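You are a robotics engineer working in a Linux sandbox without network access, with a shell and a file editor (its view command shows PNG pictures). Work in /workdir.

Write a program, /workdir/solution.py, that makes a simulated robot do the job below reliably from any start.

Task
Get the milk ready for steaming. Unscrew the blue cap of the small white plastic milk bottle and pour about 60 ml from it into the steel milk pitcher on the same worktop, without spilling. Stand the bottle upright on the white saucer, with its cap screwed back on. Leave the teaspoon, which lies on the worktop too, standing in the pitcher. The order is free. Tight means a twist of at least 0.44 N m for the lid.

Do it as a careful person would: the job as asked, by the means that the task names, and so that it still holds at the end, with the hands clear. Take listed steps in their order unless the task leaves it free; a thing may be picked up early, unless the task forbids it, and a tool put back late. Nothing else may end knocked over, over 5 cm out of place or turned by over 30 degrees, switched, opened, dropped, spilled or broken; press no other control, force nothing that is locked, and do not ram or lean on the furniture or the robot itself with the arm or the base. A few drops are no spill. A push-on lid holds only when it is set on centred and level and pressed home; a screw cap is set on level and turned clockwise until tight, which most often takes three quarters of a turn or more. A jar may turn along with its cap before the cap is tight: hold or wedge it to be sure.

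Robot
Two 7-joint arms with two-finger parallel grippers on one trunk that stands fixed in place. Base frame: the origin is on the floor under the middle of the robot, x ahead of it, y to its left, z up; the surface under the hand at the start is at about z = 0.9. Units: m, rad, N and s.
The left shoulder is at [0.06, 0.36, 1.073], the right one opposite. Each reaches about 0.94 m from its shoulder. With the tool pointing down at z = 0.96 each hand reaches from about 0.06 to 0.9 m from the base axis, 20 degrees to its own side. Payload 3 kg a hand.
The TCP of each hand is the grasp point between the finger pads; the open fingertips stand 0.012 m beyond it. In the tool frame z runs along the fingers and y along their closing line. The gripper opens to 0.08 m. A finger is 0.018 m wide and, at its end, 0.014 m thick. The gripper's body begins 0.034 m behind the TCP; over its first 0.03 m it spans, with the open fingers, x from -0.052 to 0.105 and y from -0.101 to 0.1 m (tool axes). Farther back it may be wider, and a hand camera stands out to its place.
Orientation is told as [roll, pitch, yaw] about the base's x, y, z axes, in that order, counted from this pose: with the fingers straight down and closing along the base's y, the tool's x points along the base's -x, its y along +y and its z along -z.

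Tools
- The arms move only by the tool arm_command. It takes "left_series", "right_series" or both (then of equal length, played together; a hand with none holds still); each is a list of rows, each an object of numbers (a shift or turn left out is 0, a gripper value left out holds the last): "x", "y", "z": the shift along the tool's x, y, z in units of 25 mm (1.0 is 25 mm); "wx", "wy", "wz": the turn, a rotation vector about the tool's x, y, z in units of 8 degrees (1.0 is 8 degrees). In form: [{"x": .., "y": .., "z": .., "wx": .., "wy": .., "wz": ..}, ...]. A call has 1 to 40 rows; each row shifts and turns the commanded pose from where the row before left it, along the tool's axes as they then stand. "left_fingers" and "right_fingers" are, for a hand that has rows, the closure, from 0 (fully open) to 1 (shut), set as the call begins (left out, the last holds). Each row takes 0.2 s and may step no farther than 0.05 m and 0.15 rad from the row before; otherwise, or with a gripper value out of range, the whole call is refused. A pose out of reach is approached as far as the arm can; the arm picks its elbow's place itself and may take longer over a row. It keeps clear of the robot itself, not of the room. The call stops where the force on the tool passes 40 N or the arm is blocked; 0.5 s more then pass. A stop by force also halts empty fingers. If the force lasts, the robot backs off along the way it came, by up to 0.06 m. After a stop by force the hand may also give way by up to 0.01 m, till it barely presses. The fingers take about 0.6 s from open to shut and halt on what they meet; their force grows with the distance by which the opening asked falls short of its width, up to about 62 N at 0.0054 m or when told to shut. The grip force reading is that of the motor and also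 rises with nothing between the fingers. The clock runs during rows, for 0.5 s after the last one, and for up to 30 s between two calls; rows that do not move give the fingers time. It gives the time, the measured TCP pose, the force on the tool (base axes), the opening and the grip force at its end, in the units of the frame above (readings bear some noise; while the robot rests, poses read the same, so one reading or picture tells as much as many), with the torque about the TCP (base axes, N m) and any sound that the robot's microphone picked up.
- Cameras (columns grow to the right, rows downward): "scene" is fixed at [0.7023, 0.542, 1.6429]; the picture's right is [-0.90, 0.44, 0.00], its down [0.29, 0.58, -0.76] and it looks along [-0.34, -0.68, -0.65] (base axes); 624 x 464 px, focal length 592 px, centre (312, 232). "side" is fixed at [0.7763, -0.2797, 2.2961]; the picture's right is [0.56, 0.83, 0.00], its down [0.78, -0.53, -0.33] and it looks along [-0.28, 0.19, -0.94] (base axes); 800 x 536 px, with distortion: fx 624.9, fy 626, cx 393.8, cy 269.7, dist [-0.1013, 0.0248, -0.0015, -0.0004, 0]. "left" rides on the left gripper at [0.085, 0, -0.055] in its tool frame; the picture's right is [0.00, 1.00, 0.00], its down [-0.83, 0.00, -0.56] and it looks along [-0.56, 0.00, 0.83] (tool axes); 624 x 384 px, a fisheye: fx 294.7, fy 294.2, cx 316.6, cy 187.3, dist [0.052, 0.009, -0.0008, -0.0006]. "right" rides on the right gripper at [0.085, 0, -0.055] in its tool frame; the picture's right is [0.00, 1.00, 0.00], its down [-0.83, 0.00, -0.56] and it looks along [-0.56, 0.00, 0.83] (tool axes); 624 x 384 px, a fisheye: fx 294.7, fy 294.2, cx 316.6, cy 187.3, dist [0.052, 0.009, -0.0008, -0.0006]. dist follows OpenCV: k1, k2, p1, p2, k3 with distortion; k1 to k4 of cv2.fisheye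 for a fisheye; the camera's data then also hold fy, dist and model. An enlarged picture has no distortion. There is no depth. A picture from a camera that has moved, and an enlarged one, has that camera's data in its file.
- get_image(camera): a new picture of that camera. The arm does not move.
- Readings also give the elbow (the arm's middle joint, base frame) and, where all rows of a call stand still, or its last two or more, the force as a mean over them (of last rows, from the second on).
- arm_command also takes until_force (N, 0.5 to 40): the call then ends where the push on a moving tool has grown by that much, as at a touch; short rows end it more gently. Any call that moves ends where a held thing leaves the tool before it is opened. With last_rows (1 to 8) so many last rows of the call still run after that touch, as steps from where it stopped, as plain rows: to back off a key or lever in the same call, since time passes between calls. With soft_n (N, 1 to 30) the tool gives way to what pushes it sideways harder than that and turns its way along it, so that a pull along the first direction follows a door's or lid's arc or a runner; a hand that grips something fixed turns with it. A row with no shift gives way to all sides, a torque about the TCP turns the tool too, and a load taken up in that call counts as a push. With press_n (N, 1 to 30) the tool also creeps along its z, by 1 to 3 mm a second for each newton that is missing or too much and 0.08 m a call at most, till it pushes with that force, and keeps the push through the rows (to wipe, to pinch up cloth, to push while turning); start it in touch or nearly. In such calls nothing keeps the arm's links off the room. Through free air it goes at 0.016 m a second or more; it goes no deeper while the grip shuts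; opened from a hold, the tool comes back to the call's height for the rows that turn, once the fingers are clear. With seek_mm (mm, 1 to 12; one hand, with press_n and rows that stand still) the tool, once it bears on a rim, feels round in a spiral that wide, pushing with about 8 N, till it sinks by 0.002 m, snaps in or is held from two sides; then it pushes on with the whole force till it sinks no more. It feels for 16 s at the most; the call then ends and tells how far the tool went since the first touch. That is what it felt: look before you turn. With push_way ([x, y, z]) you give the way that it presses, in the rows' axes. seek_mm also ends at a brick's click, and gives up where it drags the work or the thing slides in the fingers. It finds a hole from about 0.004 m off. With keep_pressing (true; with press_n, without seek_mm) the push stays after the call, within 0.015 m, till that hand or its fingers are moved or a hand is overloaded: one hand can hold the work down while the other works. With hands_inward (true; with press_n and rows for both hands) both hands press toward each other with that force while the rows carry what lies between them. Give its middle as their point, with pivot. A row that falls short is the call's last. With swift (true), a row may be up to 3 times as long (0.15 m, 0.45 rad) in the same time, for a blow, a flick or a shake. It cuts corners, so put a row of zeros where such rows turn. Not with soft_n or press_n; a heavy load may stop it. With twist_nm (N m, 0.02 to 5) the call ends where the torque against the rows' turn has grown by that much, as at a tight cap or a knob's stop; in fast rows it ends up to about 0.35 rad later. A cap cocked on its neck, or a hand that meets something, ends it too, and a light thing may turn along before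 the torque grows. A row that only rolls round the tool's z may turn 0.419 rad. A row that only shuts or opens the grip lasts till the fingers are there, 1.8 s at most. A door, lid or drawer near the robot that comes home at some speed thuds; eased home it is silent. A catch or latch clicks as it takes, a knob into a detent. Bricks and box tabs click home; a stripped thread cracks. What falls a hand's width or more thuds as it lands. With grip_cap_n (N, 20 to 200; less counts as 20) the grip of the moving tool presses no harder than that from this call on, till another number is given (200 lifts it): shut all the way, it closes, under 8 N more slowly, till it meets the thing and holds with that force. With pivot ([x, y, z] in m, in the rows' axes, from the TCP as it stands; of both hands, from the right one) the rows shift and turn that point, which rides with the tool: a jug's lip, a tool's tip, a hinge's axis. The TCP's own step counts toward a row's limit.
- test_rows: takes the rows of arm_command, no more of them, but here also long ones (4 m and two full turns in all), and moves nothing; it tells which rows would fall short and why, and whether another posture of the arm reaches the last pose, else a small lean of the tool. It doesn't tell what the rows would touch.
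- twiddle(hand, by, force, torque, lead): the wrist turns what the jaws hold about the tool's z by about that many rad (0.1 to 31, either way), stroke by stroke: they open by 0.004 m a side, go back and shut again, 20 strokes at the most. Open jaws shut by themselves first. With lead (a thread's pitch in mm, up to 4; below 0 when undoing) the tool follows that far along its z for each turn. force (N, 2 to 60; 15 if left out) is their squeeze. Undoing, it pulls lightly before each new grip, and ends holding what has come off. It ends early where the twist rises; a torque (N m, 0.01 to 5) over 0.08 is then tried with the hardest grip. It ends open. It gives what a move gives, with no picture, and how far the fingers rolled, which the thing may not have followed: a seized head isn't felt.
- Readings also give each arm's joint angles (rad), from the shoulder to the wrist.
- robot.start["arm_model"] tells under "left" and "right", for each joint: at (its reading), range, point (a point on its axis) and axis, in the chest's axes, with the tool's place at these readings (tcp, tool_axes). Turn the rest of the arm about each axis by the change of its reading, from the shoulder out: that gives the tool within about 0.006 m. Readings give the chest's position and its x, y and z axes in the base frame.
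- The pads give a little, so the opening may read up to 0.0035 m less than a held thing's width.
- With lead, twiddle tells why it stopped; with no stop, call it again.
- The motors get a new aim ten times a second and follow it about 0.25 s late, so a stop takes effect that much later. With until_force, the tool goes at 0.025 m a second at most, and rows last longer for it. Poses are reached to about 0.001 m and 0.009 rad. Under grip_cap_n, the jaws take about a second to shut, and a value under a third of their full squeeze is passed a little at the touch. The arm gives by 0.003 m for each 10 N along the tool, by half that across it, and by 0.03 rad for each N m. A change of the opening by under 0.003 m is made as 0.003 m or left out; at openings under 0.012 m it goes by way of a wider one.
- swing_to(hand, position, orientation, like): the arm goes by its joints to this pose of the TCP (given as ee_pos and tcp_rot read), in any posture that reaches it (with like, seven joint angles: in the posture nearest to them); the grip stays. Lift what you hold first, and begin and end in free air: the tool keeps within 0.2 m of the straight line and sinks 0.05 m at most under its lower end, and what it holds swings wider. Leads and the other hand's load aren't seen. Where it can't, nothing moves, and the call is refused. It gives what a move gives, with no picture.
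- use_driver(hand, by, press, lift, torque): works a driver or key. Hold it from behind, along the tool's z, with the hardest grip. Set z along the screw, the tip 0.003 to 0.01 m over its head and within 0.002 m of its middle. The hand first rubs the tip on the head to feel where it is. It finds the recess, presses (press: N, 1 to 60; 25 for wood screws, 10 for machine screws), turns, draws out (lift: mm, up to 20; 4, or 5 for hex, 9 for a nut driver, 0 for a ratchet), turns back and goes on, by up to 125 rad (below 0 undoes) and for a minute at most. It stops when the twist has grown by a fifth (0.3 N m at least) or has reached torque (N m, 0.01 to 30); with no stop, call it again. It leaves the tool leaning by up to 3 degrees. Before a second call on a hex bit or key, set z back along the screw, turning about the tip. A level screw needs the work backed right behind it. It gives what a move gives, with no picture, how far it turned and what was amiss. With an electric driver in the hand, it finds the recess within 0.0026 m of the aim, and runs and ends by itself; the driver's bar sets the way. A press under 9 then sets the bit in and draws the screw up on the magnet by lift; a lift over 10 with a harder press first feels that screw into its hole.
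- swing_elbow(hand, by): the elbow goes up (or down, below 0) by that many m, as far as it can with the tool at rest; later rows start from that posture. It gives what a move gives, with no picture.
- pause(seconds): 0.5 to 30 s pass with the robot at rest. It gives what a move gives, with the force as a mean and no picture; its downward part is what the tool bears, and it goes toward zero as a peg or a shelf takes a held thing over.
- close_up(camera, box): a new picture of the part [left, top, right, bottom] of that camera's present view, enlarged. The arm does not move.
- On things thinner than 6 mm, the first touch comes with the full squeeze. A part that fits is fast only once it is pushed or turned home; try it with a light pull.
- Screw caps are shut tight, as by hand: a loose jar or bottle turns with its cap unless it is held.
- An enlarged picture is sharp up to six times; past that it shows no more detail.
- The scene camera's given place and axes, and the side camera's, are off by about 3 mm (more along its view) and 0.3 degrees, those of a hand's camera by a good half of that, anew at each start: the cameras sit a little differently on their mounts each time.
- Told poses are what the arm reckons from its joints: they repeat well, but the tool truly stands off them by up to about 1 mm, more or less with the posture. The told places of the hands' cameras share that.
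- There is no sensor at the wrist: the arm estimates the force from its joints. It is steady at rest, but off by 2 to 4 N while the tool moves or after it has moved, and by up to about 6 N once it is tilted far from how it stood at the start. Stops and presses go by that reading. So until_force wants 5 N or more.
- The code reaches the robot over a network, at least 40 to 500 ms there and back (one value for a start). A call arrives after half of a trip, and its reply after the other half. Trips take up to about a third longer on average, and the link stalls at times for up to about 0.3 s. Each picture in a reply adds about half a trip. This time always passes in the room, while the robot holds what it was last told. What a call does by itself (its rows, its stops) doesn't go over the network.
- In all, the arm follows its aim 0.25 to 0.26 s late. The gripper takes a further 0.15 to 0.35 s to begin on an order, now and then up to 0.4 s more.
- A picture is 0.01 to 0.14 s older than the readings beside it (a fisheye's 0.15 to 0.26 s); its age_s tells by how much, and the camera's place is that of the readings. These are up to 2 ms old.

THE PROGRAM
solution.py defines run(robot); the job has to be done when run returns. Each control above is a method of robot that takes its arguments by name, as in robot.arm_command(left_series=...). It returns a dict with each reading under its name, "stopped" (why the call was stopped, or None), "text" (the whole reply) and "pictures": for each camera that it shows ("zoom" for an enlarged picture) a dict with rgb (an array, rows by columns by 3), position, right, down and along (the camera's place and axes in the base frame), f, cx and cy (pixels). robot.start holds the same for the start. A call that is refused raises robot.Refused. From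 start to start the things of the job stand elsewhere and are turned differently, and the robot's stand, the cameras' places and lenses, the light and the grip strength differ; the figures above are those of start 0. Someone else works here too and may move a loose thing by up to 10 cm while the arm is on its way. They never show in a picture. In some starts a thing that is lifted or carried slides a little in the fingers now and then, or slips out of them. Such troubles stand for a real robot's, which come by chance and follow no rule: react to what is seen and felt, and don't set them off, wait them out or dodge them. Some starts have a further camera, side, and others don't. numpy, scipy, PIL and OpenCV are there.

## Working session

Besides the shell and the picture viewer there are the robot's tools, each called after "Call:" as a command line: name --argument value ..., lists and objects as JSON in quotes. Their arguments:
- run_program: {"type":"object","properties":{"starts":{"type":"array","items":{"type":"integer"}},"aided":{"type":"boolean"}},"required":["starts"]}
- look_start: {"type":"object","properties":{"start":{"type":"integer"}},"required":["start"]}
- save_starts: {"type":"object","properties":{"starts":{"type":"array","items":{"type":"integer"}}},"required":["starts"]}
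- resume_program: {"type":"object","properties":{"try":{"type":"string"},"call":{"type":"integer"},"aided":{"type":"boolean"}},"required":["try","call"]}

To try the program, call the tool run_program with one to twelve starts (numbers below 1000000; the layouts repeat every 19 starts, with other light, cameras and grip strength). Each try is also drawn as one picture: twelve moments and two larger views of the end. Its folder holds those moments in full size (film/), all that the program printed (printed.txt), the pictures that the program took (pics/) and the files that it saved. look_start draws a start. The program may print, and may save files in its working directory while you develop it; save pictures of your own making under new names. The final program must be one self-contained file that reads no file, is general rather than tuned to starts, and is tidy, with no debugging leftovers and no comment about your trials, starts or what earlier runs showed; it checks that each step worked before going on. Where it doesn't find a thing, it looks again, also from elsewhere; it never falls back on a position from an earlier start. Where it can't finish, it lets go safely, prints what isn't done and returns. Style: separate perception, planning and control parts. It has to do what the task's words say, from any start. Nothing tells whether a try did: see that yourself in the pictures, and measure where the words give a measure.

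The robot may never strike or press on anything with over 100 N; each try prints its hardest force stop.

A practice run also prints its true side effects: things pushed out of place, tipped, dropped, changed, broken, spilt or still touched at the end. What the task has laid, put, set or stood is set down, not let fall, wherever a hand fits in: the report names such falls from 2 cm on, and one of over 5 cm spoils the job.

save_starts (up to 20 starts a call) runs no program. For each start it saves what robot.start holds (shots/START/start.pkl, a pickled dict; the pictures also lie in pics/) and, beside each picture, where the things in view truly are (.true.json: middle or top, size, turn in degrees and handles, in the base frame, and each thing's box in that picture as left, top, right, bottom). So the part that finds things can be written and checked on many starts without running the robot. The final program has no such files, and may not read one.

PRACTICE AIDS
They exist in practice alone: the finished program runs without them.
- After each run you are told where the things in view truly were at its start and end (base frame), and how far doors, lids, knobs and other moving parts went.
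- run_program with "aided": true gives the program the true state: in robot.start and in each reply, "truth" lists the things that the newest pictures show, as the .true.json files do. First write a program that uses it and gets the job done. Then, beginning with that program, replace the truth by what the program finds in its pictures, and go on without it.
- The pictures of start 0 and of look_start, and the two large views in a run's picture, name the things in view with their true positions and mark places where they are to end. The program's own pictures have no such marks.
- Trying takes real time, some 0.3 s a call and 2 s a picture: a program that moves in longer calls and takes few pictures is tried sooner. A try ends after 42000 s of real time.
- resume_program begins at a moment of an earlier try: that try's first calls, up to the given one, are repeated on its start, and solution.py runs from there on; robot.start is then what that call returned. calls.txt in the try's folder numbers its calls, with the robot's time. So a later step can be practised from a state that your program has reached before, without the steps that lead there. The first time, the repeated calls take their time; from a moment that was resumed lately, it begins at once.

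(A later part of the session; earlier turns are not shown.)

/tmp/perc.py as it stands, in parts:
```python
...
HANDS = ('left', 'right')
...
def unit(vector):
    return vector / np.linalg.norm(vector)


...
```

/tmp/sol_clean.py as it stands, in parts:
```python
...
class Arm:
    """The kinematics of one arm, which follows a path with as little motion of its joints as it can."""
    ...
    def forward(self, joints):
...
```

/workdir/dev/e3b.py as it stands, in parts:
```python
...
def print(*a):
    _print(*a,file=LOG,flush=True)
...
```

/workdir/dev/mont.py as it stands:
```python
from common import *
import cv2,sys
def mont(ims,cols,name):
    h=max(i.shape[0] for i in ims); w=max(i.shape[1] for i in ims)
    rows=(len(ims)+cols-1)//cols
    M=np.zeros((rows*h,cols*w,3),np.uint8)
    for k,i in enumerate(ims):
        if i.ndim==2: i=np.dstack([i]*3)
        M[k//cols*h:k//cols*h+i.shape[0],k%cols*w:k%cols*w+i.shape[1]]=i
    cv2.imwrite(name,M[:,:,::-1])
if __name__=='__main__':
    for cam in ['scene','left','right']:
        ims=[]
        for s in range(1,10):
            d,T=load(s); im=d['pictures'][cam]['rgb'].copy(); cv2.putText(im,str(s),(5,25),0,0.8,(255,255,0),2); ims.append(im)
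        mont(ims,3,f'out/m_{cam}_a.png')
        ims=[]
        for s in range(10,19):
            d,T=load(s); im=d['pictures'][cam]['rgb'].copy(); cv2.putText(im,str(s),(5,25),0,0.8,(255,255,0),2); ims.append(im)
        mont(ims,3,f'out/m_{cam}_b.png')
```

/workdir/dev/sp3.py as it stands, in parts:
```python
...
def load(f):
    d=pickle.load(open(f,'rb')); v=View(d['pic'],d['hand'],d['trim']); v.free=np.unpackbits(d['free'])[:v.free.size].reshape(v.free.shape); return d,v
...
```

```bash
cd /workdir/dev && sed -n 1,280p s_f.py
```

```text
# ============================================================================================ job

LOOK_RADIUS = {'bottle': 0.05, 'pitcher': 0.07, 'saucer': 0.085, 'spoon': 0.095, 'cap': 0.05}
GOOD_FIT = {'bottle': 0.45, 'pitcher': 0.42, 'saucer': 0.4, 'spoon': 0.38, 'cap': 0.4}
HELD_FIT, LEVEL_FIT, HANDLE_CONTRAST = 0.4, 0.15, 0.25
# For each hold: the opening of the fingers at which it is sound, and the force of the grip.
GRIPS = {'bottle': ((0.03, 0.046), 45), 'cap': ((0.036, 0.046), 45), 'body': ((0.058, 0.074), 50),
         'spoon': ((0.0008, 0.012), 60)}
MAY_SHARE_A_PLACE = {'bottle': 'saucer', 'saucer': 'bottle', 'cap': 'saucer', 'pitcher': 'spoon'}
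ATTEMPTS = 4


class Job:
    """The steps of the job. Each takes up the work from wherever a trouble has left it."""

    def __init__(self, robot):
        self.body, self.planner = Body(robot), Planner(robot.start)
        self.places = {}
        self.cap_is_tight = True
        self.pitcher_in_doubt = False
        self.spoon_grip = None
        self.levels = []

    # ---- looking

    def survey(self):
        """Looks over the whole worktop with both hands."""
        body, wides, zooms = self.body, [], []
        body.move_both({hand: pose_at([body.pose(hand)[0], SURVEY[0][hand][1], 1.31]) for hand in HANDS})
        for stop in SURVEY:
            body.move_both(stop)
            for hand in HANDS:
                wides.append(body.look(hand))
                if not stop[hand][3]:
                    zooms.append(body.zoom_box(hand, (160, 0, 472, 300)))
        views, body.trim = wides + zooms, calibrate(wides)
        for view in views:
            view.mount(body.trim[view.camera])
        bare = bare_worktop(wides)
        front, back = worktop_span(bare)
        for name in 'bottle', 'saucer', 'pitcher', 'spoon':
            guesses = self.vacant(name, search(name, views, (front, -0.45), (back - 0.05, 0.36)))
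            fits = [max((refine(name, view, guess) for view in views), key=lambda found: found[1])
                    for guess in guesses]
            if not fits:
                raise Trouble(f'the {name} is not to be seen')
            self.places[name] = max(fits, key=lambda found: min(found[1], GOOD_FIT[name]))[0]
        self.planner.room = Room(self.places, *map_worktop(bare, self.places.values()))

    def vacant(self, name, guesses):
        """The guesses at a thing's place at which no other thing stands."""
        taken = [place for each, place in self.places.items() if each not in (name, MAY_SHARE_A_PLACE.get(name))]
        return [guess for guess in guesses if all(apart(guess, place) > 0.035 for place in taken)]

    def spot(self, name, hand):
        """Finds a thing near its last place in a hand's present view; tells how far it is from there."""
        wide, last = self.body.look(hand), self.places[name]
        for guesses in (lambda: [last], lambda: self.vacant(name, search(name, [wide], last - 0.14, last + 0.14, 3))):
            for guess in guesses():
                close = self.body.zoom(wide, guess[:3] + OUTLINES[name][0][0][0, 2] * Z, LOOK_RADIUS[name])
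                place, fit = refine(name, close, guess) if close else (None, 0)
                if fit > GOOD_FIT[name]:
                    self.places[name] = place
                    return apart(place, last) + 0.06 * abs(wrap(place[3] - last[3]))
        return None

    def find(self, name, hand):
        """Looks for a thing from one side after another, and then all over the worktop."""
        last = self.places[name]
        for place, attempt in [(last, k) for k in range(3)] + [(place, 0) for place in SWEEP] + [(last, 3), (last, 4)]:
            self.places[name] = place
            option = self.choose(self.planner.viewpoints(hand, name, self.body.load(hand), attempt), needed=False)
            if option:
                self.go(option)
                if self.spot(name, hand) is not None:
                    return
        raise Trouble(f'the {name} is not to be seen')

    def measure(self, hand, eye):
        """Sees with a hand's camera how a held thing lies in the fingers; tells whether it could."""
        body = self.body
        hold, pose = body.hold[hand], body.pose(hand)
        axes, origin = hold.place(pose)
        middle, radius = (origin + 0.04 * axes[:, 2], 0.065) if hold.name == 'spoon' else (origin - 0.008 * Z, 0.04)
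        view = body.zoom(body.look(eye), middle, radius)
        axes, origin, fit = locate_held(hold.name, view, axes, origin, axes_of(pose)[:, 1]) if view else (0, 0, 0)
        if fit > HELD_FIT:
            body.hold[hand] = Hold(hold.name, pose, axes, origin)
        return fit > HELD_FIT

    def mind_load(self, option):
        """Trims an option to how the held thing now lies in the fingers."""
        before = self.body.hold[option.hand]
        if before and self.measure(option.hand, option.hand):
            option.adapt(before, self.body.hold[option.hand])

    def still_there(self, name, option, eye):
        """Whether the thing that an option aims at is in its place (None: not seen). Trims the option to it."""
        before = self.places[name]
        change = self.spot(name, eye)
        if change is None:
            return None
        if change < 0.012:
            option.follow(before, np.r_[self.places[name][:3], self.places[name][3] if name == 'spoon' else before[3]])
        return change < 0.012

    def watch_pitcher(self, option, sides, needed):
        """Posts the other hand where it sees into the pitcher while an option is carried out."""
        eye = other(option.hand)
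        blockers = np.vstack([balls_at(pose, HAND_BALLS) for pose in option.poses[:2]])
        lookouts = self.planner.lookouts(eye, option.heading, sides, blockers)
        lookout = self.choose(lookouts, option.balls(option.poses), needed)
        if needed or lookout and lookout.cost < 9:
            self.go(lookout)
            if not self.still_there('pitcher', option, eye):
                raise Trouble('the pitcher is not where it was')

    # ---- getting about

    def choose(self, options, avoid=NO_LOAD, needed=True):
        avoid = {hand: np.vstack([avoid, self.body.balls(other(hand))]) for hand in HANDS}
        for option in self.planner.rank(options, self.body.state(), avoid)[:12]:
            if self.body.can_follow(option.hand, option.route + option.poses[1:]):
                return option
        if needed:
            raise Trouble('no clear way was found')
        return None

    def go(self, option):
        self.body.move(option.hand, *option.route)

    def travel(self, hand, goal, height):
        start = self.body.pose(hand)
        if np.abs(start - goal).max() > 0.01:
            self.body.move(hand, *self.planner.arms[hand].route(start, goal, height))

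    def park(self, *hands):
        for hand in hands:
            self.travel(hand, PARK[hand], 1.28)

    def approach(self, name, options):
        """Takes a hand along the best option to its last pose but one, with an eye on the thing."""
        for _ in range(5):
            option = self.choose(options())
            self.go(option)
            self.mind_load(option)
            there = self.still_there(name, option, option.hand)
            if there:
                if not self.body.hold[option.hand]:
                    self.body.fingers(option.hand, option.gap)
                self.body.move(option.hand, option.poses[1], pace=0.7)
                if self.still_there(name, option, option.hand) in (True, None):
                    return option
                self.body.move(option.hand, option.poses[0], pace=0.7)
            elif there is None:
                self.find(name, option.hand)
        raise Trouble(f'the {name} does not stay in place')

    def take(self, hand, hold, least=None):
        """Shuts a hand, and makes sure that it has the thing."""
        (usual, most), force = GRIPS[hold.name]
        if not (least or usual) < self.body.grip(hand, force) < most:
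            self.body.fingers(hand, min(most + 0.02, 0.08))
            raise Trouble(f'the {hand} hand did not get hold of the {hold.name}')
        self.body.hold[hand] = hold

    def put_down(self, option):
        """Ends a setting: lowers the held thing till it stands, lets go and draws the hand away."""
        body, hand, name = self.body, option.hand, self.body.holds(option.hand)
        body.move(hand, shifted(option.poses[2], 0.008 * Z), pace=0.6)
        if not body.touch(hand, shifted(option.poses[2], -0.012 * Z), 7.0):
            raise Trouble(f'the {name} met nothing to stand on')
        body.hold[hand] = None
        self.places[name] = option.place * [1, 1, 1, name == 'spoon']
        body.fingers(hand, 0.022 if name == 'spoon' else 0.07)
        body.move(hand, shifted(body.pose(hand), 0.035 * Z), shifted(option.poses[0], 0.03 * Z), pace=0.7)

    def put_aside(self, hand, goal):
        """Puts what a hand holds down where either hand can take it to the goal."""
        hold = self.body.hold[hand]
        spots = self.planner.relay_spots(0.1 if hold.name == 'spoon' else 0.07, goal)
        option = self.choose(self.planner.settings(hand, hold, spots))
        self.go(option)
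        self.mind_load(option)
        self.body.move(hand, option.poses[1], pace=0.7)
        self.put_down(option)

    # ---- the bottle

    def lift(self, name, hand, *onward):
        """Takes the loose cap, or the bottle by its cap, such that the hand also reaches the places that follow."""
        body = self.body
        option = self.approach(name, lambda: self.planner.cap_grasps(hand, name, onward))
        if body.touch(hand, option.poses[2], 8.0) and body.pose(hand)[2] > option.poses[2][2] + 0.003:
            raise Trouble(f'the {hand} hand met something on its way down to the cap')
        pose = body.pose(hand)
        self.take(hand, Hold(name, pose, turn(Z, pose[3]), self.places[name][:3] + ROUND_TOPS[name][1] * Z))
        del self.places[name]
        body.move(hand, shifted(pose, 0.03 * Z), pace=0.5)
        self.measure(hand, hand)

    def bring_bottle(self, hand, *onward):
        """Gets the bottle into this hand, from the other one or from the worktop."""
        if not self.body.holder('bottle') and self.planner.cap_pitch(hand, self.places['bottle']) is None:
            self.park(hand)
            self.lift('bottle', other(hand))
        if self.body.holds(other(hand)) == 'bottle':
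            self.put_aside(other(hand), onward[0])
        if self.body.holds(hand) != 'bottle':
            self.park(other(hand))
            self.lift('bottle', hand, *onward)

    def hand_over(self):
        """Gives the bottle that hangs in the left hand to the right one, which takes it by its body."""
        body, top = self.body, MEETING + (CAP_TOP - BOTTLE_HEIGHT) * Z
        self.park('right')
        self.travel('left', body.hold['left'].pose_for(top, -np.pi / 2), top[2])
        self.measure('left', 'left')
        body.move('left', body.hold['left'].pose_for(top, -np.pi / 2))
        body.fingers('right', 0.08, rows=1)
        body.move('right', *WAY_IN)
        body.move('right', STATION, pace=0.5)
        self.take('right', Hold('body', body.pose('right'), turn(Z, np.pi / 2), MEETING))
        if np.linalg.norm(body.pose('left')[4:]) > 0.05:
            body.hold['left'] = None
            self.grip_top()

    def hand_back(self):
        """Lets the right hand go of the bottle that the left hand has by its top."""
        body = self.body
        body.hold['right'] = None
        body.fingers('right', 0.08)
        body.move('right', shifted(body.pose('right'), -0.09 * Y), pace=0.6)
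        body.move('right', WAY_IN[0], PARK['right'])

    def lip(self):
        return self.body.hold['right'].place(self.body.pose('right'))[1]

    def present_bottle(self, aside=(0.02, 0)):
        """Holds the bottle upright at the meeting place, with the left hand over it."""
        body = self.body
        upright = body.hold['right'].pose_for(MEETING, np.pi / 2)
        if apart(body.pose('right'), upright) > 0.03:
            self.park('left')
        self.travel('right', upright, body.pose('right')[2])
        self.travel('left', pose_at(MEETING + [*aside, 0.09]), MEETING[2] + 0.08)

    def hold_bottle_aside(self):
        self.park('left')
        self.travel('right', ASIDE, ASIDE[2])

    def grip_top(self):
        """Centres the empty left hand on the top of the bottle that the right hand holds, and shuts it."""
        body, top = self.body, self.lip() + (CAP_TOP - BOTTLE_HEIGHT) * Z
        grasp = pose_at(top + (CAP_GRASP - CAP_TOP) * Z, -np.pi / 2)
        body.fingers('left', 0.07)
        body.move('left', np.r_[at_height(grasp, max(body.pose('left')[2], grasp[2])), grasp[3:]], grasp, pace=0.8)
        self.take('left', Hold('bottle', body.pose('left'), turn(Z, -np.pi / 2), top))
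        self.measure('left', 'left')

    def unscrew(self):
        body = self.body
        body.hold['left'], self.cap_is_tight = None, False
        for _ in range(2):
            if 'come off' in body.twiddle('left', by=-12.0, force=45, torque=2.0, lead=-3)['text']:
                pose = body.pose('left')
                body.hold['left'] = Hold('cap', pose, turn(Z, pose[3]), pose[:3] + (CAP_TOP - CAP_GRASP) * Z)
                body.move('left', shifted(pose, 0.03 * Z), pace=0.4)
                return
        raise Trouble('the cap did not come off')

    def take_cap(self):
        """Gets the cap into the left hand: off the bottle, or from wherever it fell."""
        body = self.body
        if not body.hold['left']:
            self.present_bottle()
            if cap_shows(body.look('left'), self.lip()):
                self.places.pop('cap', None)
                self.grip_top()
            else:
```

```bash
cd /workdir/dev && sed -n 281,540p s_f.py
```

```text
                self.places.setdefault('cap', np.r_[at_height(MEETING, TABLE), 0])
                self.hold_bottle_aside()
                self.find('cap', 'left')
                self.lift('cap', 'left')
        if body.holds('left') == 'bottle':
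            self.unscrew()

    def view_mouth(self):
        """Sees how the open bottle and the cap lie in the hands."""
        for aside in (0.02, 0), (0.02, 0.015), (0.01, -0.015):
            self.present_bottle(aside)
            if self.measure('right', 'left') and self.measure('left', 'left'):
                return
        raise Trouble('the mouth of the bottle or the cap is not to be seen')

    def open_bottle(self):
        if self.body.holds('right') != 'body':
            self.bring_bottle('left', at_height(MEETING, TABLE))
            self.hand_over()
        self.take_cap()
        self.view_mouth()

    def screw_cap_on(self):
        body = self.body
        self.take_cap()
        self.view_mouth()
        self.view_mouth()
        seat = body.hold['left'].pose_for(self.lip() + 0.006 * Z, 0)
        body.move('left', shifted(seat, 0.04 * Z), shifted(seat, 0.016 * Z), pace=0.6)
        body.touch('left', shifted(seat, -0.008 * Z), 6.0)
        if body.pose('left')[2] > seat[2] + 0.004:
            body.play({'left': [body.pose('left')] * 5}, press_n=8, seek_mm=4)
        body.hold['left'] = None
        reply = body.twiddle('left', by=14.0, force=30, torque=0.65, lead=3)
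        if 'rose to the torque' not in reply['text'] or reply['fingers rolled'] < 2.5:
            raise Trouble('the cap did not run down its thread')
        self.grip_top()
        pose = body.pose('left')
        if not body.touch('left', shifted(pose, 0.015 * Z), 8.0):
            body.hold['left'] = Hold('cap', pose, *body.hold['left'].place(pose))
            body.move('left', shifted(pose, 0.04 * Z), pace=0.4)
            raise Trouble('the cap did not stand a light pull')
        body.move('left', pose)
        self.cap_is_tight = True

    def close_bottle(self):
        if not self.cap_is_tight:
            self.screw_cap_on()
        if self.body.holds('right') == 'body':
            if not self.body.hold['left']:
                self.present_bottle()
                self.grip_top()
            self.hand_back()

    def stand_bottle(self):
        body, saucer = self.body, self.places['saucer']
        hand = 'left' if self.planner.cap_pitch('left', saucer) == 0 else 'right'
        self.bring_bottle(hand, saucer)
        self.put_down(self.approach('saucer', lambda: self.planner.settings(
            hand, body.hold[hand], [(self.places['saucer'][:3] + SAUCER_FLOOR * Z, 0)])))
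        self.find('bottle', hand)
        if apart(self.places['bottle'], self.places['saucer']) > 0.015:
            raise Trouble('the bottle does not stand in the middle of the saucer')

    # ---- pouring

    def pour(self):
        body, planner = self.body, self.planner
        self.open_bottle()
        if self.pitcher_in_doubt:
            self.hold_bottle_aside()
            self.find('pitcher', 'left')
            self.view_mouth()
        self.pitcher_in_doubt = True
        self.park('left')
        option = self.choose(planner.pours(body.hold['right']))
        self.go(option)
        option.load = body.load('right')
        self.watch_pitcher(option, 105, needed=True)
        try:
            body.move('right', option.poses[1], pace=0.5)
            if self.still_there('pitcher', option, 'left') is False:
                raise Trouble('the pitcher is not where it was')
            self.fill(option.heading)
        finally:
            body.move('right', option.poses[0], pace=0.5)
        self.park('left')

    def gauge(self, wide):
        """Reads the level in the pitcher; tells how much has been poured in all."""
        pitcher = self.places['pitcher']
        bounds = self.levels[-1] + np.array([-0.002, 0.008]) if self.levels else (0.025, 0.072)
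        for _ in range(2):
            view = self.body.zoom(wide, pitcher[:3] + 0.07 * Z, 0.05)
            height, fit = milk_level(view, pitcher, *bounds) if view else (0, 0)
            if fit > LEVEL_FIT:
                self.levels.append(height)
                return milk_below(height) - milk_below(self.levels[0])
        raise Trouble('the level of the milk is not to be seen')

    def fill(self, heading):
        """Tilts the bottle bit by bit, while the left hand's camera follows the level in the pitcher."""
        body, wide, tilts = self.body, self.body.look('left'), [TILTS[0]]
        poses = np.array([self.planner.pour_pose(body.hold['right'], heading, tilt)[0] for tilt in TILTS])

        def tip(onward):
            tilts.extend(onward)
            if body.play({'right': [np.array([np.interp(tilt, TILTS, each) for each in poses.T]) for tilt in onward]}):
                raise Trouble('the pouring hand was stopped')

        poured, tilt = self.gauge(wide), np.radians(38)
        try:
            for _ in range(3):
                if poured > TARGET_ML - 5:
                    return
                tip(np.linspace(tilts[-1], tilt, 7)[1:])
                if len(self.levels) == 1:
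                    self.measure('right', 'left')
                dosing, wait = Dosing(tilt, body.readings['clock'] - 1.5, poured), None
                for _ in range(40):
                    poured = self.gauge(wide)
                    wait = dosing.update(body.readings['clock'], poured)
                    if wait is not None:
                        break
                    tip(np.linspace(tilts[-1], dosing.tilt, 3)[1:])
                tilt = tilts[-1]
                tip([tilt] * int(round((wait or 0) / 0.2)) + list(tilt - np.radians([7, 13, 16, 16, 16, 16, 16])))
                poured = self.gauge(wide)
            if poured < TARGET_ML - 10:
                raise Trouble('too little milk has come out')
        finally:
            tip(np.linspace(tilts[-1], TILTS[0], 2 + int((tilts[-1] - TILTS[0]) / 0.07))[1:])
            self.gauge(wide)

    # ---- the spoon

    def lift_spoon(self, kind):
        body = self.body
        option = self.approach('spoon', lambda: self.planner.spoon_grasps(self.places['spoon'], kind))
        hand = option.hand
        body.move(hand, shifted(option.poses[2], 0.006 * Z), pace=0.7)
        if body.touch(hand, shifted(option.poses[2], -0.005 * Z), 5.0):
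            body.move(hand, shifted(body.pose(hand), 0.0007 * Z))
        self.take(hand, option.hold, 0.003 * (kind == 'stand'))
        del self.places['spoon']
        self.spoon_grip = kind
        body.move(hand, shifted(body.pose(hand), 0.025 * Z), pace=0.5)
        body.move(hand, option.poses[0])
        self.measure(hand, hand)

    def fetch_spoon(self):
        """Gets the spoon into a hand that can stand it, laying it down in a better place first if need be."""
        for _ in range(6):
            hand = self.body.holder('spoon')
            if hand and self.spoon_grip == 'stand':
                return hand
            if hand:
                self.put_aside(hand, [0.55, 0])
            else:
                self.park(*HANDS)
                direct = self.choose(self.planner.spoon_grasps(self.places['spoon'], 'stand'), needed=False)
                self.lift_spoon('stand' if direct else 'carry')
        raise Trouble('the spoon cannot be taken so as to stand it')

    def spoon_stands(self, hand):
        self.park(other(hand))
        self.body.fingers(hand, 0.08, rows=1)
        self.find('pitcher', hand)
        pitcher = self.places['pitcher']
        view = self.body.zoom(self.body.look(hand), pitcher[:3] + RIM_HEIGHT * Z, 0.05)
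        return view is not None and handle_contrast(view, pitcher) > HANDLE_CONTRAST

    def stand_spoon(self):
        body = self.body
        if apart(self.places.get('spoon', Z), self.places['pitcher']) < 0.06 and self.spoon_stands('left'):
            return
        hand = self.fetch_spoon()
        self.park(other(hand))
        self.find('pitcher', hand)
        option = self.choose(self.planner.spoon_standings(hand, body.hold[hand]))
        self.go(option)
        self.mind_load(option)
        self.watch_pitcher(option, 180, needed=False)
        body.move(hand, option.poses[1], pace=0.5)
        body.touch(hand, 1.8 * option.poses[2] - 0.8 * option.poses[1], 5.0)
        body.look(other(hand))
        body.hold[hand], self.places['spoon'] = None, self.places['pitcher']
        body.fingers(hand, 0.014)
        back = shifted(body.pose(hand), -0.04 * axes_of(body.pose(hand))[:, 2])
        body.move(hand, back, shifted(back, 0.12 * Z), pace=0.6)
        if not self.spoon_stands(hand):
            raise Trouble('the spoon does not show in the pitcher')

    # ---- troubles

    def recover(self):
        """Finds out what the hands still hold, and draws empty hands back from what they were at."""
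        body = self.body
        body.call('pause', seconds=1.5)
        for hand in HANDS:
            hold, pose = body.hold[hand], body.pose(hand)
            if hold and not GRIPS[hold.name][0][0] < body.gap(hand) < GRIPS[hold.name][0][1]:
                body.hold[hand], name = None, 'bottle' if hold.name == 'body' else hold.name
                if name != 'bottle' or not body.hold[other(hand)]:
                    below = at_height(hold.place(pose)[1], TABLE)
                    on_saucer = apart(below, self.places['saucer']) < 0.04
                    self.places[name] = np.r_[below + SAUCER_FLOOR * Z * on_saucer, 0]
            if not body.hold[hand] and pose[2] < 1.28:
                back = self.planner.arms[hand].drawn_in(shifted(pose, -0.09 * axes_of(pose)[:, 2]))
                body.play({hand: body.eased(hand, [back], 0.6)})

    def attempt(self, step):
        """Tries a step until it works; tells whether it did."""
        for _ in range(ATTEMPTS):
            try:
                try:
                    step()
                    return True
                except Trouble as trouble:
                    print('Trouble:', trouble)
                    self.recover()
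            except Trouble as trouble:
                print('Trouble:', trouble)
        return False

    def let_go(self):
        """Puts down whatever the hands hold, and takes them out of the way."""
        body = self.body
        for hand in HANDS:
            if body.holds(hand) in ('cap', 'spoon'):
                if body.holds('right') == 'body':
                    self.hold_bottle_aside()
                self.put_aside(hand, MEETING)
        if body.holds('right') == 'body':
            if not body.hold['left']:
                self.present_bottle()
                self.grip_top()
            self.hand_back()
        if body.holder('bottle'):
            self.put_aside(body.holder('bottle'), MEETING)
        self.park(*HANDS)


def run(robot):
    job = Job(robot)
    steps = [(job.survey, 'finding the things'), (job.pour, 'pouring the milk'),
             (job.close_bottle, 'screwing the cap back on'), (job.stand_bottle, 'standing the bottle on the saucer'),
             (job.stand_spoon, 'standing the spoon in the pitcher')]
    while steps and job.attempt(steps[0][0]):
        del steps[0]
    if not job.attempt(job.let_go):
        steps.append((job.let_go, 'getting the hands clear'))
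    if steps:
        print('Not done:', ', '.join(words for _, words in steps))
```

```bash
cd /workdir/dev && cat wrap.py build.sh lg.sh sv.py t26.py; ls; ls ../runs
```

```text
# ---------------------------------------------------------------- dev only
import pickle, traceback, time, sys
np.set_printoptions(precision=4, suppress=True, linewidth=220)
LOG = open('log.txt', 'w')
def log(*a): print(*a, file=LOG, flush=True)
TRUTH = {}
class Proxy:
    def __init__(s, r): s.r = r; s.start = r.start; s.Refused = r.Refused; s.n = 0; s.last = r.start; s.shown = {}; s.note(r.start)
    def note(s, o):
        for t in o.get('truth') or []:
            TRUTH[t['name']] = t
            if t['name'] in ('milk bottle', 'lid', 'teaspoon', 'milk pitcher', 'saucer'):
                k = (t['centre'], t['yaw'], t['tilt'])
                if s.shown.get(t['name']) != k: s.shown[t['name']] = k; log('      T', t['name'], *k)
    def __getattr__(s, name):
        def f(**kw):
            s.n += 1
            fr = [x.name for x in traceback.extract_stack() if x.name in vars(Job)]
            short = {k: (len(v) if k.endswith('series') else np.round(v, 3).tolist() if isinstance(v, float) else v) for k, v in kw.items()}
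            try: o = getattr(s.r, name)(**kw)
            except Exception as e: log(s.n, name, short, 'REFUSED', e); raise
            if name == 'test_rows':
                if 'short' in o['text']: log(s.n, 'test', o['text'][:200])
                return o
            if 'left_ee_pos' in o: s.last = o
            l = s.last
            hs = [h for h in HANDS if h + '_series' in kw or kw.get('hand') == h]
            log(s.n, f"t={l['clock']:.1f}", '/'.join(fr[-2:]), name, str(short).replace("'", '').replace('_series', ''), *[f"| {h[0]} {l[h+'_ee_pos']} {l[h+'_tcp_rot']} F{l[h+'_contact_force']} g{l[h+'_finger_gap']} {l[h+'_gripper_force']} el{np.round(l[h+'_elbow'],2).tolist()}" for h in hs], '| STOP ' + str(o['stopped']) if o.get('stopped') else '')
            if name == 'twiddle' or o.get('stopped') or 'sound' in o['text']: log('   ', {k: v for k, v in o.items() if k not in ('text', 'pictures', 'truth', 'clock', 'stopped') and not any(w in k for w in ('chest', 'joint', 'elbow', 'left_', 'right_'))}, [l[h + '_ft_torque'] for h in hs])
            s.note(o)
            return o
        return f
_seen = Body.seen
def seen(self, picture, hand):
    v = _seen(self, picture, hand); v.n = self.robot.n
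    pickle.dump(dict(pic=picture, hand=hand, trim=self.trim[hand], free=np.packbits(v.free), pose={h: self.pose(h) for h in HANDS}, gap={h: self.gap(h) for h in HANDS}, truth={k: t for k, t in TRUTH.items() if k in ('milk bottle', 'lid', 'teaspoon', 'milk pitcher', 'saucer')}, clock=self.readings['clock'], state=self.state(), where=[x.name for x in traceback.extract_stack() if x.name in vars(Job)], places=dict(JOB[0].places), hold={h: k and (k.name, k.axes, k.origin) for h, k in self.hold.items()}), open(f'v{v.n:03d}.pkl', 'wb'))
    return v
Body.seen = seen
JOB = []
_init = Job.__init__
def init(self, robot): _init(self, robot); JOB.append(self)
Job.__init__ = init
_refine = refine
def refine(name, view, place):
    p, f = _refine(name, view, place)
    if JOB[0].planner.room: log('   refine', name, p, round(f, 2))
    return p, f
_held = locate_held
def locate_held(name, view, axes, origin, hinge):
    a, o, f = _held(name, view, axes, origin, hinge)
    log('   held', name, 'shift', ((o - origin) * 1e3).round(1), 'swing', round(np.degrees(Rotation.from_matrix(a @ axes.T).as_rotvec() @ hinge), 1), 'at', o, 'fit', round(f, 2)); return a, o, f
_ml = milk_level
def milk_level(*a):
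    h, sc = _ml(*a); b = JOB[0].body; log('   level', round(h * 1e3, 1), 'ml', round(milk_below(h), 1), 'score', round(sc, 2), 'tilt', round(np.degrees(np.arccos(b.hold['right'].place(b.pose('right'))[0][2, 2])), 1), 't', b.readings['clock']); return h, sc
_hc = handle_contrast
def handle_contrast(*a):
    c = _hc(*a); log('   contrast', c); return c
_trouble = Trouble.__init__
def trouble(self, *a): _trouble(self, *a); log('   TROUBLE', *a)
Trouble.__init__ = trouble
_choose = Job.choose
def choose(self, *a, **k):
    t = time.time(); o = _choose(self, *a, **k)
    log('   choose', o and (o.hand, o.poses[-1], float(round(o.cost, 2))), round(time.time() - t, 1), 's'); return o
Job.choose = choose
_survey = Job.survey
def survey(self, *a):
    _survey(self, *a); log('   survey', self.places, {h: t * 1e3 for h, t in self.body.trim.items()})
    r = self.planner.room; pickle.dump(dict(places=dict(r.places), bare=r.bare, open=r.open_space, trim=self.body.trim, start={k: v for k, v in self.body.robot.start.items() if k != 'pictures'}), open('room.pkl', 'wb'))
Job.survey = survey
def resumed(robot, name, call):
    import glob
    P = Proxy(robot); P.n = call; R = pickle.load(open(f'/workdir/runs/{name}/room.pkl', 'rb'))
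    st = P.start; P.start = R['start']; job = Job(P); P.start = st; b = job.body; b.readings = st; b.trim = R['trim']
    f = [f for f in sorted(glob.glob(f'/workdir/runs/{name}/v*.pkl')) if int(f[-7:-4]) <= call][-1]; d = pickle.load(open(f, 'rb'))
    job.places.update(d['places']); job.planner.room = Room(job.places, R['bare'], R['open'])
    for h in HANDS:
        b.heading[h] = d['pose'][h][3]
        if d['hold'][h] and b.gap(h) < 0.075:
            p = d['pose'][h]; n, a, o = d['hold'][h]; b.hold[h] = Hold(n, p, axes_of(p) @ a, to_base(p, o))
    pickle.dump(R, open('room.pkl', 'wb'))
    return job
_run = run
def run(robot):
    try: _run(Proxy(robot))
    except Exception: log(traceback.format_exc()); print(traceback.format_exc()[-300:])
#!/bin/bash
# build.sh [extra dev files...]  (no args = final, clean)
cd /workdir/dev; cat s_?.py "$@" > ../solution.py; python3 -c "import ast;ast.parse(open('/workdir/solution.py').read())"; wc -l ../solution.py
#!/bin/bash
# lg.sh run from to
awk -v a=$2 -v b=$3 '/^[0-9]+ /{n=$1} n>=a&&n<=b' /workdir/runs/$1/log.txt | grep -v "get_image\|close_up\|{'stopped in" | sed -E 's/arm_command //; s/ el\[[^]]*\]//; s/grip_cap_n/cap/; s/np.float64//; s/array//g; s/; the commanded.*//; s/stopped in row/row/; s/the force on the tool changed by as much as was asked/touch/' | cut -c1-${4:-210}
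# sv.py run_dir cols scale n n n ... -> out/a.png montage of saved views
import sys,pickle,numpy as np,cv2
def L(f): return pickle.load(open(f,'rb'))
cols,sc=int(sys.argv[1]),float(sys.argv[2]); ims=[]
for a in sys.argv[3:]:
    d,ns=a.split(':')
    for n in ns.split(','):
        v=L(f'/workdir/runs/{d}/v{int(n):03d}.pkl'); im=v['pic']['rgb'].copy()
        h=int(384*sc); im=cv2.resize(im,(int(im.shape[1]*h/im.shape[0]),h),interpolation=cv2.INTER_AREA)
        c=np.zeros((h,int(624*sc),3),np.uint8); c[:,:min(im.shape[1],c.shape[1])]=im[:,:c.shape[1]]
        cv2.putText(c,f"{d[-7:]}:{n}{v['hand'][0]}",(3,14),0,0.45,(255,0,0),1); ims.append(c)
while len(ims)%cols: ims.append(ims[0]*0)
cv2.imwrite('/workdir/dev/out/a.png',np.vstack([np.hstack(ims[i:i+cols]) for i in range(0,len(ims),cols)])[...,::-1])
from t0 import *
# dry planning checks
for run in ('009_start54','014_start55'):
    R=L(f'/workdir/runs/{run}/room.pkl'); pl=Planner(R['start']); P=dict(R['places']); pl.room=Room(P,R['bare'],R['open']); st=R['start']
    def stt(**kw):
        out={}
        for h in HANDS:
            p0=pose_at(st[h+'_ee_pos']); q=np.array(st[h+'_joint angles']); g=kw.get(h,PARK[h])
            for p in densely([p0,g]): q=pl.arms[h].inverse(p,q)[0]
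            out[h]=(g,q)
        return out
    S=stt(); av={h:balls_at(PARK[other(h)],HAND_BALLS) for h in HANDS}
    def show(tag,opts,S=S):
        t=time.time(); r=pl.rank(opts,S,av); print(tag,len(r),[(o.hand,o.poses[-1],round(o.cost,1)) for o in r[:2]],round(time.time()-t,1)); return r
    show('cap',pl.cap_grasps('left','bottle',[MEETING*[1,1,0]+.9*Z]))
    P['bottle']=P['saucer']+[0,0,.008,0]
    show('stand',pl.spoon_grasps(P['spoon'],'stand')); r=show('carry',pl.spoon_grasps(P['spoon'],'carry')); sp=P.pop('spoon')
    r=show('set',pl.settings(r[0].hand,r[0].hold,pl.relay_spots(.1,[.55,0]))); print(r[0].place)
    r=show('stand',pl.spoon_grasps(r[0].place,'stand')); r=show('standing',pl.spoon_standings(r[0].hand,r[0].hold)); o=r[0]
    av[other(o.hand)]=o.balls(o.poses)
    show('look',pl.lookouts(other(o.hand),o.heading,180,np.vstack([balls_at(p,HAND_BALLS) for p in o.poses[:2]])))
    o.adapt(Hold('spoon',o.poses[0],np.eye(3),o.poses[0][:3]),Hold('spoon',o.poses[0],np.eye(3),o.poses[0][:3]+.002*X)); print(o.poses[-1])
bak1
bak2
bak3
build.sh
common.py
e1.py
e2.py
e2r.py
e3b.py
e3r.py
e4r.py
e5r.py
f1.py
f2.py
f3.py
f4.py
f5.py
geo.py
jt.py
jt2.py
jt3.py
k1.py
k2.py
kin0.py
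lg.sh
lib0.py
mont.py
moved.py
mp.py
names.py
out
s_a.py
s_b.py
s_c.py
s_d.py
s_e.py
s_f.py
second.py
slides.py
sp1.py
sp2.py
sp3.py
sv.py
t0.py
t1.py
t10.py
t11.py
t12.py
t13.py
t14.py
t15.py
t16.py
t17.py
t18.py
t19.py
t2.py
t20.py
t21.py
t22.py
t23.py
t24.py
t25.py
t26.py
t3.py
t4.py
t5.py
t6.py
t7.py
t8.py
t9.py
v1.py
v2.py
v3.py
v4.py
vol.py
wrap.py
x1.py
x2.py
002_start0
003_start12
003_start13
004_start0
005_start0
006_start1
006_start11
006_start16
006_start17
006_start18
006_start2
006_start4
006_start6
006_start7
006_start8
007_start1
007_start4
007_start7
007_start8
008_start20
008_start23
008_start26
008_start27
008_start30
009_start38
009_start40
009_start41
009_start43
009_start47
009_start48
009_start50
009_start51
009_start52
009_start53
009_start54
009_start55
010_start55
011_start47
012_start47
013_start47
014_start38
014_start40
014_start43
014_start48
014_start53
014_start55
015_start55
016_start38
016_start39
016_start40
016_start41
016_start44
016_start45
016_start46
016_start49
016_start52
016_start54
016_start55
016_start56
```

```bash
cd /workdir/dev && ls ../runs/016_start39 | grep -v '^v[0-9]' ; cat t0.py; cat jt3.py | head -50; for r in 38 39 40 41 44 45 46 49 52 54 55 56; do echo == $r; grep -h "TROUBLE" ../runs/016_start$r/log.txt | cut -c1-170 | uniq -c | head -8; done
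```

```text
calls.txt
film
film.png
log.txt
pics
printed.txt
room.pkl
solution.py
import pickle,time,sys,glob
for f in 'abcdef': exec(open(f'/workdir/dev/s_{f}.py').read())
from mont import mont
np.set_printoptions(precision=2,suppress=True,linewidth=200)
def L(f): return pickle.load(open(f,'rb'))
SS=[1,2,4,6,7,8,11,16,17,18]
def pic(s,n): return L(f'/workdir/runs/006_start{s}/{n}.pkl')[0]
def truth(s): return L(f'/workdir/runs/006_start{s}/sp2.pkl')[2]
def trims(s): return L('/workdir/dev/out/trims.pkl')[s]
def view(s,n):
    h='right' if 'right' in n else 'left'
    return View(pic(s,n),h,trims(s)[h])
def paxis(t):
    a=np.radians(t['yaw']); return np.r_[np.array(t['centre'][:2])+0.0165*np.array([np.cos(a),np.sin(a)]),0.997],a
def draw(im,v,P,col=(255,0,0),closed=False):
    uv=v.project(P); cv2.polylines(im,[np.round(uv*16).astype(np.int32)],closed,col,1,cv2.LINE_AA,4)
def tplace(s,name):
    T=truth(s)
    if name=='pitcher': P,a=paxis(T['milk pitcher']); return np.r_[P[:2],.9,a]
    t=T[dict(bottle='lid',saucer='saucer',spoon='teaspoon')[name]]; return np.r_[t['centre'][:2],.9,np.radians(t['yaw'])]
def sview(f,trim=None):
    d=L(f); v=View(d['pic'],d['hand'],d['trim'] if trim is None else trim[d['hand']]); v.free=np.unpackbits(d['free'])[:v.free.size].reshape(v.free.shape); v.d=d; return v
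def survey_views(run):
    R=L(f'/workdir/runs/{run}/room.pkl'); V=[]
    for f in sorted(glob.glob(f'/workdir/runs/{run}/v*.pkl')):
        v=sview(f,R['trim'])
        if 'survey' not in v.d['where']: break
        V.append(v)
    return V,R
def tpl(T,name):
    if name=='pitcher': P,a=paxis(T['milk pitcher']); return np.r_[P[:2],.9,a]
    t=T[dict(bottle='milk bottle',saucer='saucer',spoon='teaspoon')[name]]; return np.r_[t['centre'][:2],.9,np.radians(t['yaw'])]
import pickle,glob,sys,numpy as np
sys.path.insert(0,'/tmp'); from sol_clean import *
np.set_printoptions(precision=2,suppress=True,linewidth=200)
for r in ['41','56','49','55']:
    r='/workdir/runs/016_start'+r
    R=pickle.load(open(r+'/room.pkl','rb')); A={h:Arm(R['start'],h) for h in HANDS}
    first=True
    for f in sorted(glob.glob(f'{r}/v*.pkl')):
        d=pickle.load(open(f,'rb'))
        if 'gauge' not in d['where']: continue
        B={}
        for h in HANDS:
            p,j=d['state'][h]; pts=A[h].forward(j)[2]
            B[h]=np.vstack([balls_at(p,HAND_BALLS),np.c_[np.linspace(pts[3],pts[5],6),[0.06]*6]])
        if first: print(r[-2:],'left',d['pose']['left'],'right',d['pose']['right']); first=False
        D=cdist(B['left'][:,:3],B['right'][:,:3])-B['left'][:,3:]-B['right'][:,3]
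        i,k=np.unravel_index(D.argmin(),D.shape)
        print('  ',f[-7:-4],d['state']['right'][1][[0,2]],round(D.min(),3),i,k,end=';')
    print()
== 38
      1    TROUBLE the pitcher is not where it was
      4    TROUBLE the mouth of the bottle or the cap is not to be seen
      1    TROUBLE the right hand did not get where it was sent (it fell short)
== 39
      1    TROUBLE the right hand did not get where it was sent (stopped in row 7 (right hand): the held thing left the tool; the commanded pose is now the measured one)
      3    TROUBLE the bottle is not to be seen
== 40
      4    TROUBLE the bottle is not to be seen
== 41
      1    TROUBLE the right hand did not get where it was sent (stopped in row 16 (right hand): the arm was blocked (forearm on something outside); the commanded pose is now the
      1    TROUBLE the right hand did not get where it was sent (stopped in row 2 (right hand): the arm was blocked (forearm on something outside); the commanded pose is now the 
      1    TROUBLE the right hand did not get where it was sent (stopped in row 3 (right hand): the arm was blocked (forearm on something outside); the commanded pose is now the 
      1    TROUBLE the right hand did not get where it was sent (stopped in row 2 (right hand): the arm was blocked (forearm on something outside); the commanded pose is now the 
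      1    TROUBLE the right hand did not get where it was sent (stopped in row 7 (right hand): the arm was blocked (forearm on something outside); the commanded pose is now the 
      1    TROUBLE the right hand did not get where it was sent (stopped in row 2 (right hand): the arm was blocked (forearm on something outside); the commanded pose is now the 
      1    TROUBLE the right hand did not get where it was sent (stopped in row 1 (right hand): the arm was blocked (forearm on something outside); the commanded pose is now the 
      1    TROUBLE the left hand did not get where it was sent (stopped in row 13 (right hand): the arm was blocked (forearm on something outside); the commanded pose is now the 
== 44
      1    TROUBLE the right hand did not get where it was sent (stopped in row 5 (right hand): the held thing left the tool; the commanded pose is now the measured one)
== 45
== 46
      1    TROUBLE the left hand did not get where it was sent (stopped in row 5 (left hand): the held thing left the tool; the commanded pose is now the measured one)
      1    TROUBLE no clear way was found
      2    TROUBLE the pitcher is not to be seen
      1    TROUBLE the robot refused a call (row 1 steps farther than a row can; nothing moved)
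      3    TROUBLE the right hand did not get where it was sent (it fell short)
== 49
      1    TROUBLE the right hand did not get hold of the spoon
      3    TROUBLE the spoon is not to be seen
== 52
      1    TROUBLE the left hand did not get where it was sent (stopped in row 25 (left hand): the held thing left the tool; the commanded pose is now the measured one)
      1    TROUBLE no clear way was found
      2    TROUBLE the left hand did not get hold of the spoon
== 54
      1    TROUBLE the left hand did not get where it was sent (stopped in row 4 (left hand): the held thing left the tool; the commanded pose is now the measured one)
      1    TROUBLE the left hand did not get where it was sent (stopped in row 6 (left hand): the held thing left the tool; the commanded pose is now the measured one)
      3    TROUBLE no clear way was found
== 55
== 56
      1    TROUBLE the pouring hand was stopped
      1    TROUBLE the right hand did not get where it was sent (stopped in row 10 (right hand): the arm was blocked (forearm on something outside); the commanded pose is now the
      1    TROUBLE the right hand did not get where it was sent (stopped in row 17 (right hand): the arm was blocked (forearm on something outside); the commanded pose is now the
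      1    TROUBLE the right hand did not get where it was sent (stopped in row 3 (right hand): the arm was blocked (forearm on something outside); the commanded pose is now the 
      1    TROUBLE the right hand did not get where it was sent (stopped in row 4 (right hand): the arm was blocked (forearm on something outside); the commanded pose is now the 
      1    TROUBLE the right hand did not get where it was sent (stopped in row 40 (right hand): the arm was blocked (forearm on something outside); the commanded pose is now the
      1    TROUBLE the right hand did not get where it was sent (stopped in row 3 (right hand): the arm was blocked (forearm on something outside); the commanded pose is now the 
      2    TROUBLE the right hand did not get where it was sent (stopped in row 4 (right hand): the arm was blocked (forearm on something outside); the commanded pose is now the 
```

```bash
cd /workdir/dev && cat > el.py <<'E'
import pickle,glob,sys,numpy as np
sys.path.insert(0,'/tmp'); from sol_clean import *
np.set_printoptions(precision=2,suppress=True,linewidth=200)
def sink(A,j):
    pts=A.forward(j)[2]; s,e,w=pts[0],pts[3],pts[5]
    ax=unit(w-s); r=(e-s)-((e-s)@ax)*ax; up=unit(Z-ax[2]*ax)
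    return np.linalg.norm(r)*up[2]-r[2], e[2]
for r in sorted(glob.glob('/workdir/runs/016_*')):
    R=pickle.load(open(r+'/room.pkl','rb')); A={h:Arm(R['start'],h) for h in HANDS}
    out=[];last=None
    for f in sorted(glob.glob(f'{r}/v*.pkl')):
        d=pickle.load(open(f,'rb'))
        s,z=sink(A['right'],d['state']['right'][1]); k=d['where'][-1][:5]
        t=f"{k}:{s*1e3:.0f}/{z:.2f}"
        if t!=last and 'survey' not in d['where']: out.append(t)
        last=t
    print(r[-2:],' '.join(out)[:700])
E
python3 el.py
```

```text
38 spot:1/1.40 measu:1/1.40 measu:0/1.39 spot:0/1.38 measu:0/1.39 spot:7/1.39 measu:0/1.39 spot:0/1.38 spot:0/1.37 fill:0/1.37 gauge:0/1.37 measu:0/1.38 gauge:0/1.38 gauge:0/1.39 gauge:0/1.40 gauge:0/1.39 gauge:0/1.37 measu:0/1.39 measu:8/1.39 measu:0/1.39 measu:0/1.40
39 spot:1/1.40 measu:1/1.40 measu:0/1.39 spot:0/1.40 fill:0/1.40 gauge:0/1.40 measu:0/1.40 gauge:0/1.40 gauge:1/1.40 gauge:0/1.40 gauge:1/1.40 gauge:0/1.40 measu:0/1.39 measu:1/1.40 spot:1/1.40 spot:0/1.40 measu:0/1.40 spot:1/1.40 spot:2/1.40 spot:0/1.40 spot:3/1.40 spot:1/1.37 spot:3/1.30 spot:1/1.35 spot:0/1.39 spot:2/1.29 spot:1/1.30 spot:0/1.30 spot:6/1.38 spot:0/1.39 spot:1/1.40 spot:4/1.40 spot:1/1.40 spot:4/1.39 spot:3/1.37 spot:4/1.29 spot:2/1.35 spot:0/1.39 spot:4/1.29 spot:3/1.30 spot:1/1.30 spot:10/1.37 spot:0/1.39 spot:3/1.40 spot:7/1.39 spot:2/1.40 spot:7/1.39 spot:7/1.37 spot:7/1.29 spot:4/1.35 spot:0/1.39 spot:5/1.29 spot:5/1.30 spot:3/1.30 spot:17/1.37 spot:0/1.39
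40 spot:1/1.40 measu:1/1.40 measu:0/1.39 spot:0/1.39 spot:0/1.38 fill:0/1.38 gauge:0/1.38 measu:0/1.38 gauge:0/1.38 gauge:0/1.39 gauge:0/1.38 measu:0/1.39 measu:1/1.40 spot:0/1.40 spot:1/1.40 spot:0/1.40 spot:3/1.40 spot:1/1.37 spot:3/1.29 spot:1/1.36 spot:0/1.39 spot:2/1.29 spot:1/1.30 spot:0/1.30 spot:3/1.38 spot:0/1.38 spot:0/1.40 spot:1/1.40 spot:0/1.40 spot:4/1.39 spot:1/1.37 spot:3/1.29 spot:1/1.35 spot:0/1.39 spot:2/1.29 spot:1/1.30 spot:4/1.38 spot:0/1.38 spot:0/1.40 spot:2/1.40 spot:0/1.40 spot:5/1.39 spot:2/1.37 spot:4/1.30 spot:1/1.35 spot:0/1.39 spot:2/1.29 spot:2/1.30 spot:1/1.30 spot:5/1.38 spot:0/1.38 spot:1/1.40 spot:2/1.40 spot:0/1.40 spot:6/1.39 spot:2/1.37 spot:4/1.29 spot:1/
41 spot:1/1.40 measu:1/1.40 measu:0/1.39 spot:0/1.38 spot:0/1.37 fill:0/1.37 gauge:0/1.37 measu:0/1.37 gauge:0/1.37 gauge:0/1.38 gauge:3/1.38 gauge:5/1.38 gauge:14/1.36 gauge:5/1.38 gauge:6/1.37 gauge:16/1.36 gauge:92/1.27 measu:176/1.21 measu:156/1.24
44 spot:1/1.40 measu:1/1.40 measu:0/1.39 spot:0/1.35 fill:0/1.35 gauge:0/1.35 measu:0/1.35 gauge:0/1.35 gauge:1/1.35 gauge:0/1.35 gauge:1/1.35 measu:0/1.39 measu:0/1.40 spot:1/1.40 measu:1/1.40 measu:0/1.39 spot:0/1.39 spot:0/1.38 spot:0/1.39 spot:0/1.38 measu:0/1.39 spot:1/1.29 spot:2/1.30 measu:0/1.32 spot:0/1.32 stand:1/1.30 spot:0/1.30 spoon:0/1.30
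45 spot:1/1.40 measu:1/1.40 measu:0/1.39 spot:0/1.37 spot:0/1.36 fill:0/1.36 gauge:0/1.36 measu:0/1.36 gauge:0/1.36 measu:0/1.39 measu:1/1.40 spot:0/1.38 measu:0/1.38 measu:1/1.27 spot:1/1.27 spot:1/1.26 spot:1/1.30 spot:1/1.40 measu:1/1.40 spot:1/1.40 measu:1/1.40 spot:1/1.31 stand:1/1.31 spot:1/1.40 spoon:1/1.40
46 spot:0/1.40 measu:0/1.40 measu:0/1.39 spot:1/1.39 spot:1/1.40 fill:1/1.40 gauge:1/1.40 measu:1/1.40 gauge:1/1.40 gauge:2/1.40 gauge:3/1.40 gauge:1/1.40 gauge:0/1.40 measu:0/1.39 measu:1/1.40 spot:2/1.27 spot:2/1.24 measu:2/1.24 measu:1/1.34 spot:1/1.34 spot:1/1.33 spot:0/1.40 measu:0/1.40 spot:5/1.32 spot:6/1.30 spot:7/1.27 measu:5/1.30 measu:6/1.29
49 spot:1/1.40 measu:1/1.40 measu:0/1.39 spot:0/1.40 fill:0/1.40 gauge:0/1.40 measu:0/1.40 gauge:0/1.40 gauge:1/1.40 gauge:0/1.40 measu:0/1.39 measu:4/1.39 spot:0/1.40 spot:0/1.39 measu:0/1.39 measu:0/1.34 spot:0/1.34 spot:2/1.32 spot:1/1.29 spot:1/1.32 spot:1/1.30 spot:1/1.40 spot:1/1.37 spot:0/1.30 spot:0/1.36 spot:0/1.39 spot:0/1.30 spot:1/1.33 spot:1/1.32 spot:1/1.33 spot:0/1.30 spot:0/1.40 spot:2/1.37 spot:0/1.30 spot:0/1.36 spot:0/1.39 spot:0/1.30 spot:0/1.33 spot:0/1.30 spot:0/1.40 spot:5/1.37 spot:0/1.30 spot:0/1.36 spot:0/1.39 spot:0/1.29 spot:0/1.30 spot:1/1.30 spot:0/1.33
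52 spot:1/1.40 measu:1/1.40 measu:0/1.39 spot:1/1.40 spot:0/1.40 fill:0/1.40 gauge:0/1.40 measu:0/1.39 gauge:0/1.39 gauge:1/1.40 gauge:0/1.40 measu:0/1.39 measu:2/1.40 spot:0/1.40 measu:0/1.40 measu:0/1.34 spot:0/1.34 spot:1/1.33 spot:0/1.33 spot:1/1.40 measu:1/1.40 spot:1/1.40
54 spot:1/1.40 measu:1/1.40 spot:1/1.40 measu:1/1.40 measu:0/1.39 spot:0/1.39 fill:0/1.39 gauge:0/1.39 measu:0/1.38 gauge:0/1.38 gauge:0/1.39 measu:0/1.39 measu:1/1.40 spot:0/1.39 measu:0/1.39 measu:2/1.33 spot:2/1.33 spot:2/1.32 spot:2/1.31 spot:0/1.40
55 spot:1/1.40 measu:1/1.40 measu:0/1.39 spot:0/1.24 spot:0/1.23 fill:0/1.23 gauge:0/1.23 measu:1/1.23 gauge:1/1.23 gauge:2/1.24 gauge:2/1.23 gauge:3/1.24 gauge:4/1.24 gauge:4/1.23 gauge:2/1.23 gauge:4/1.23 gauge:2/1.23 gauge:0/1.23 measu:0/1.39 measu:1/1.40 spot:0/1.40 spot:0/1.39 measu:0/1.39 measu:1/1.35 spot:1/1.35 spot:0/1.35 spot:1/1.40 measu:1/1.40 spot:1/1.40 measu:1/1.40 spot:1/1.27 stand:1/1.27 spot:1/1.40 spoon:1/1.40
56 spot:1/1.40 measu:1/1.40 measu:0/1.39 spot:0/1.36 spot:0/1.35 fill:0/1.35 gauge:0/1.35 measu:0/1.36 gauge:0/1.36 gauge:0/1.37 gauge:0/1.38 gauge:1/1.38 gauge:6/1.37 gauge:20/1.36 gauge:33/1.35 gauge:39/1.34 gauge:45/1.33 gauge:49/1.33 gauge:52/1.33 gauge:60/1.32 gauge:91/1.28 measu:218/1.18
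```

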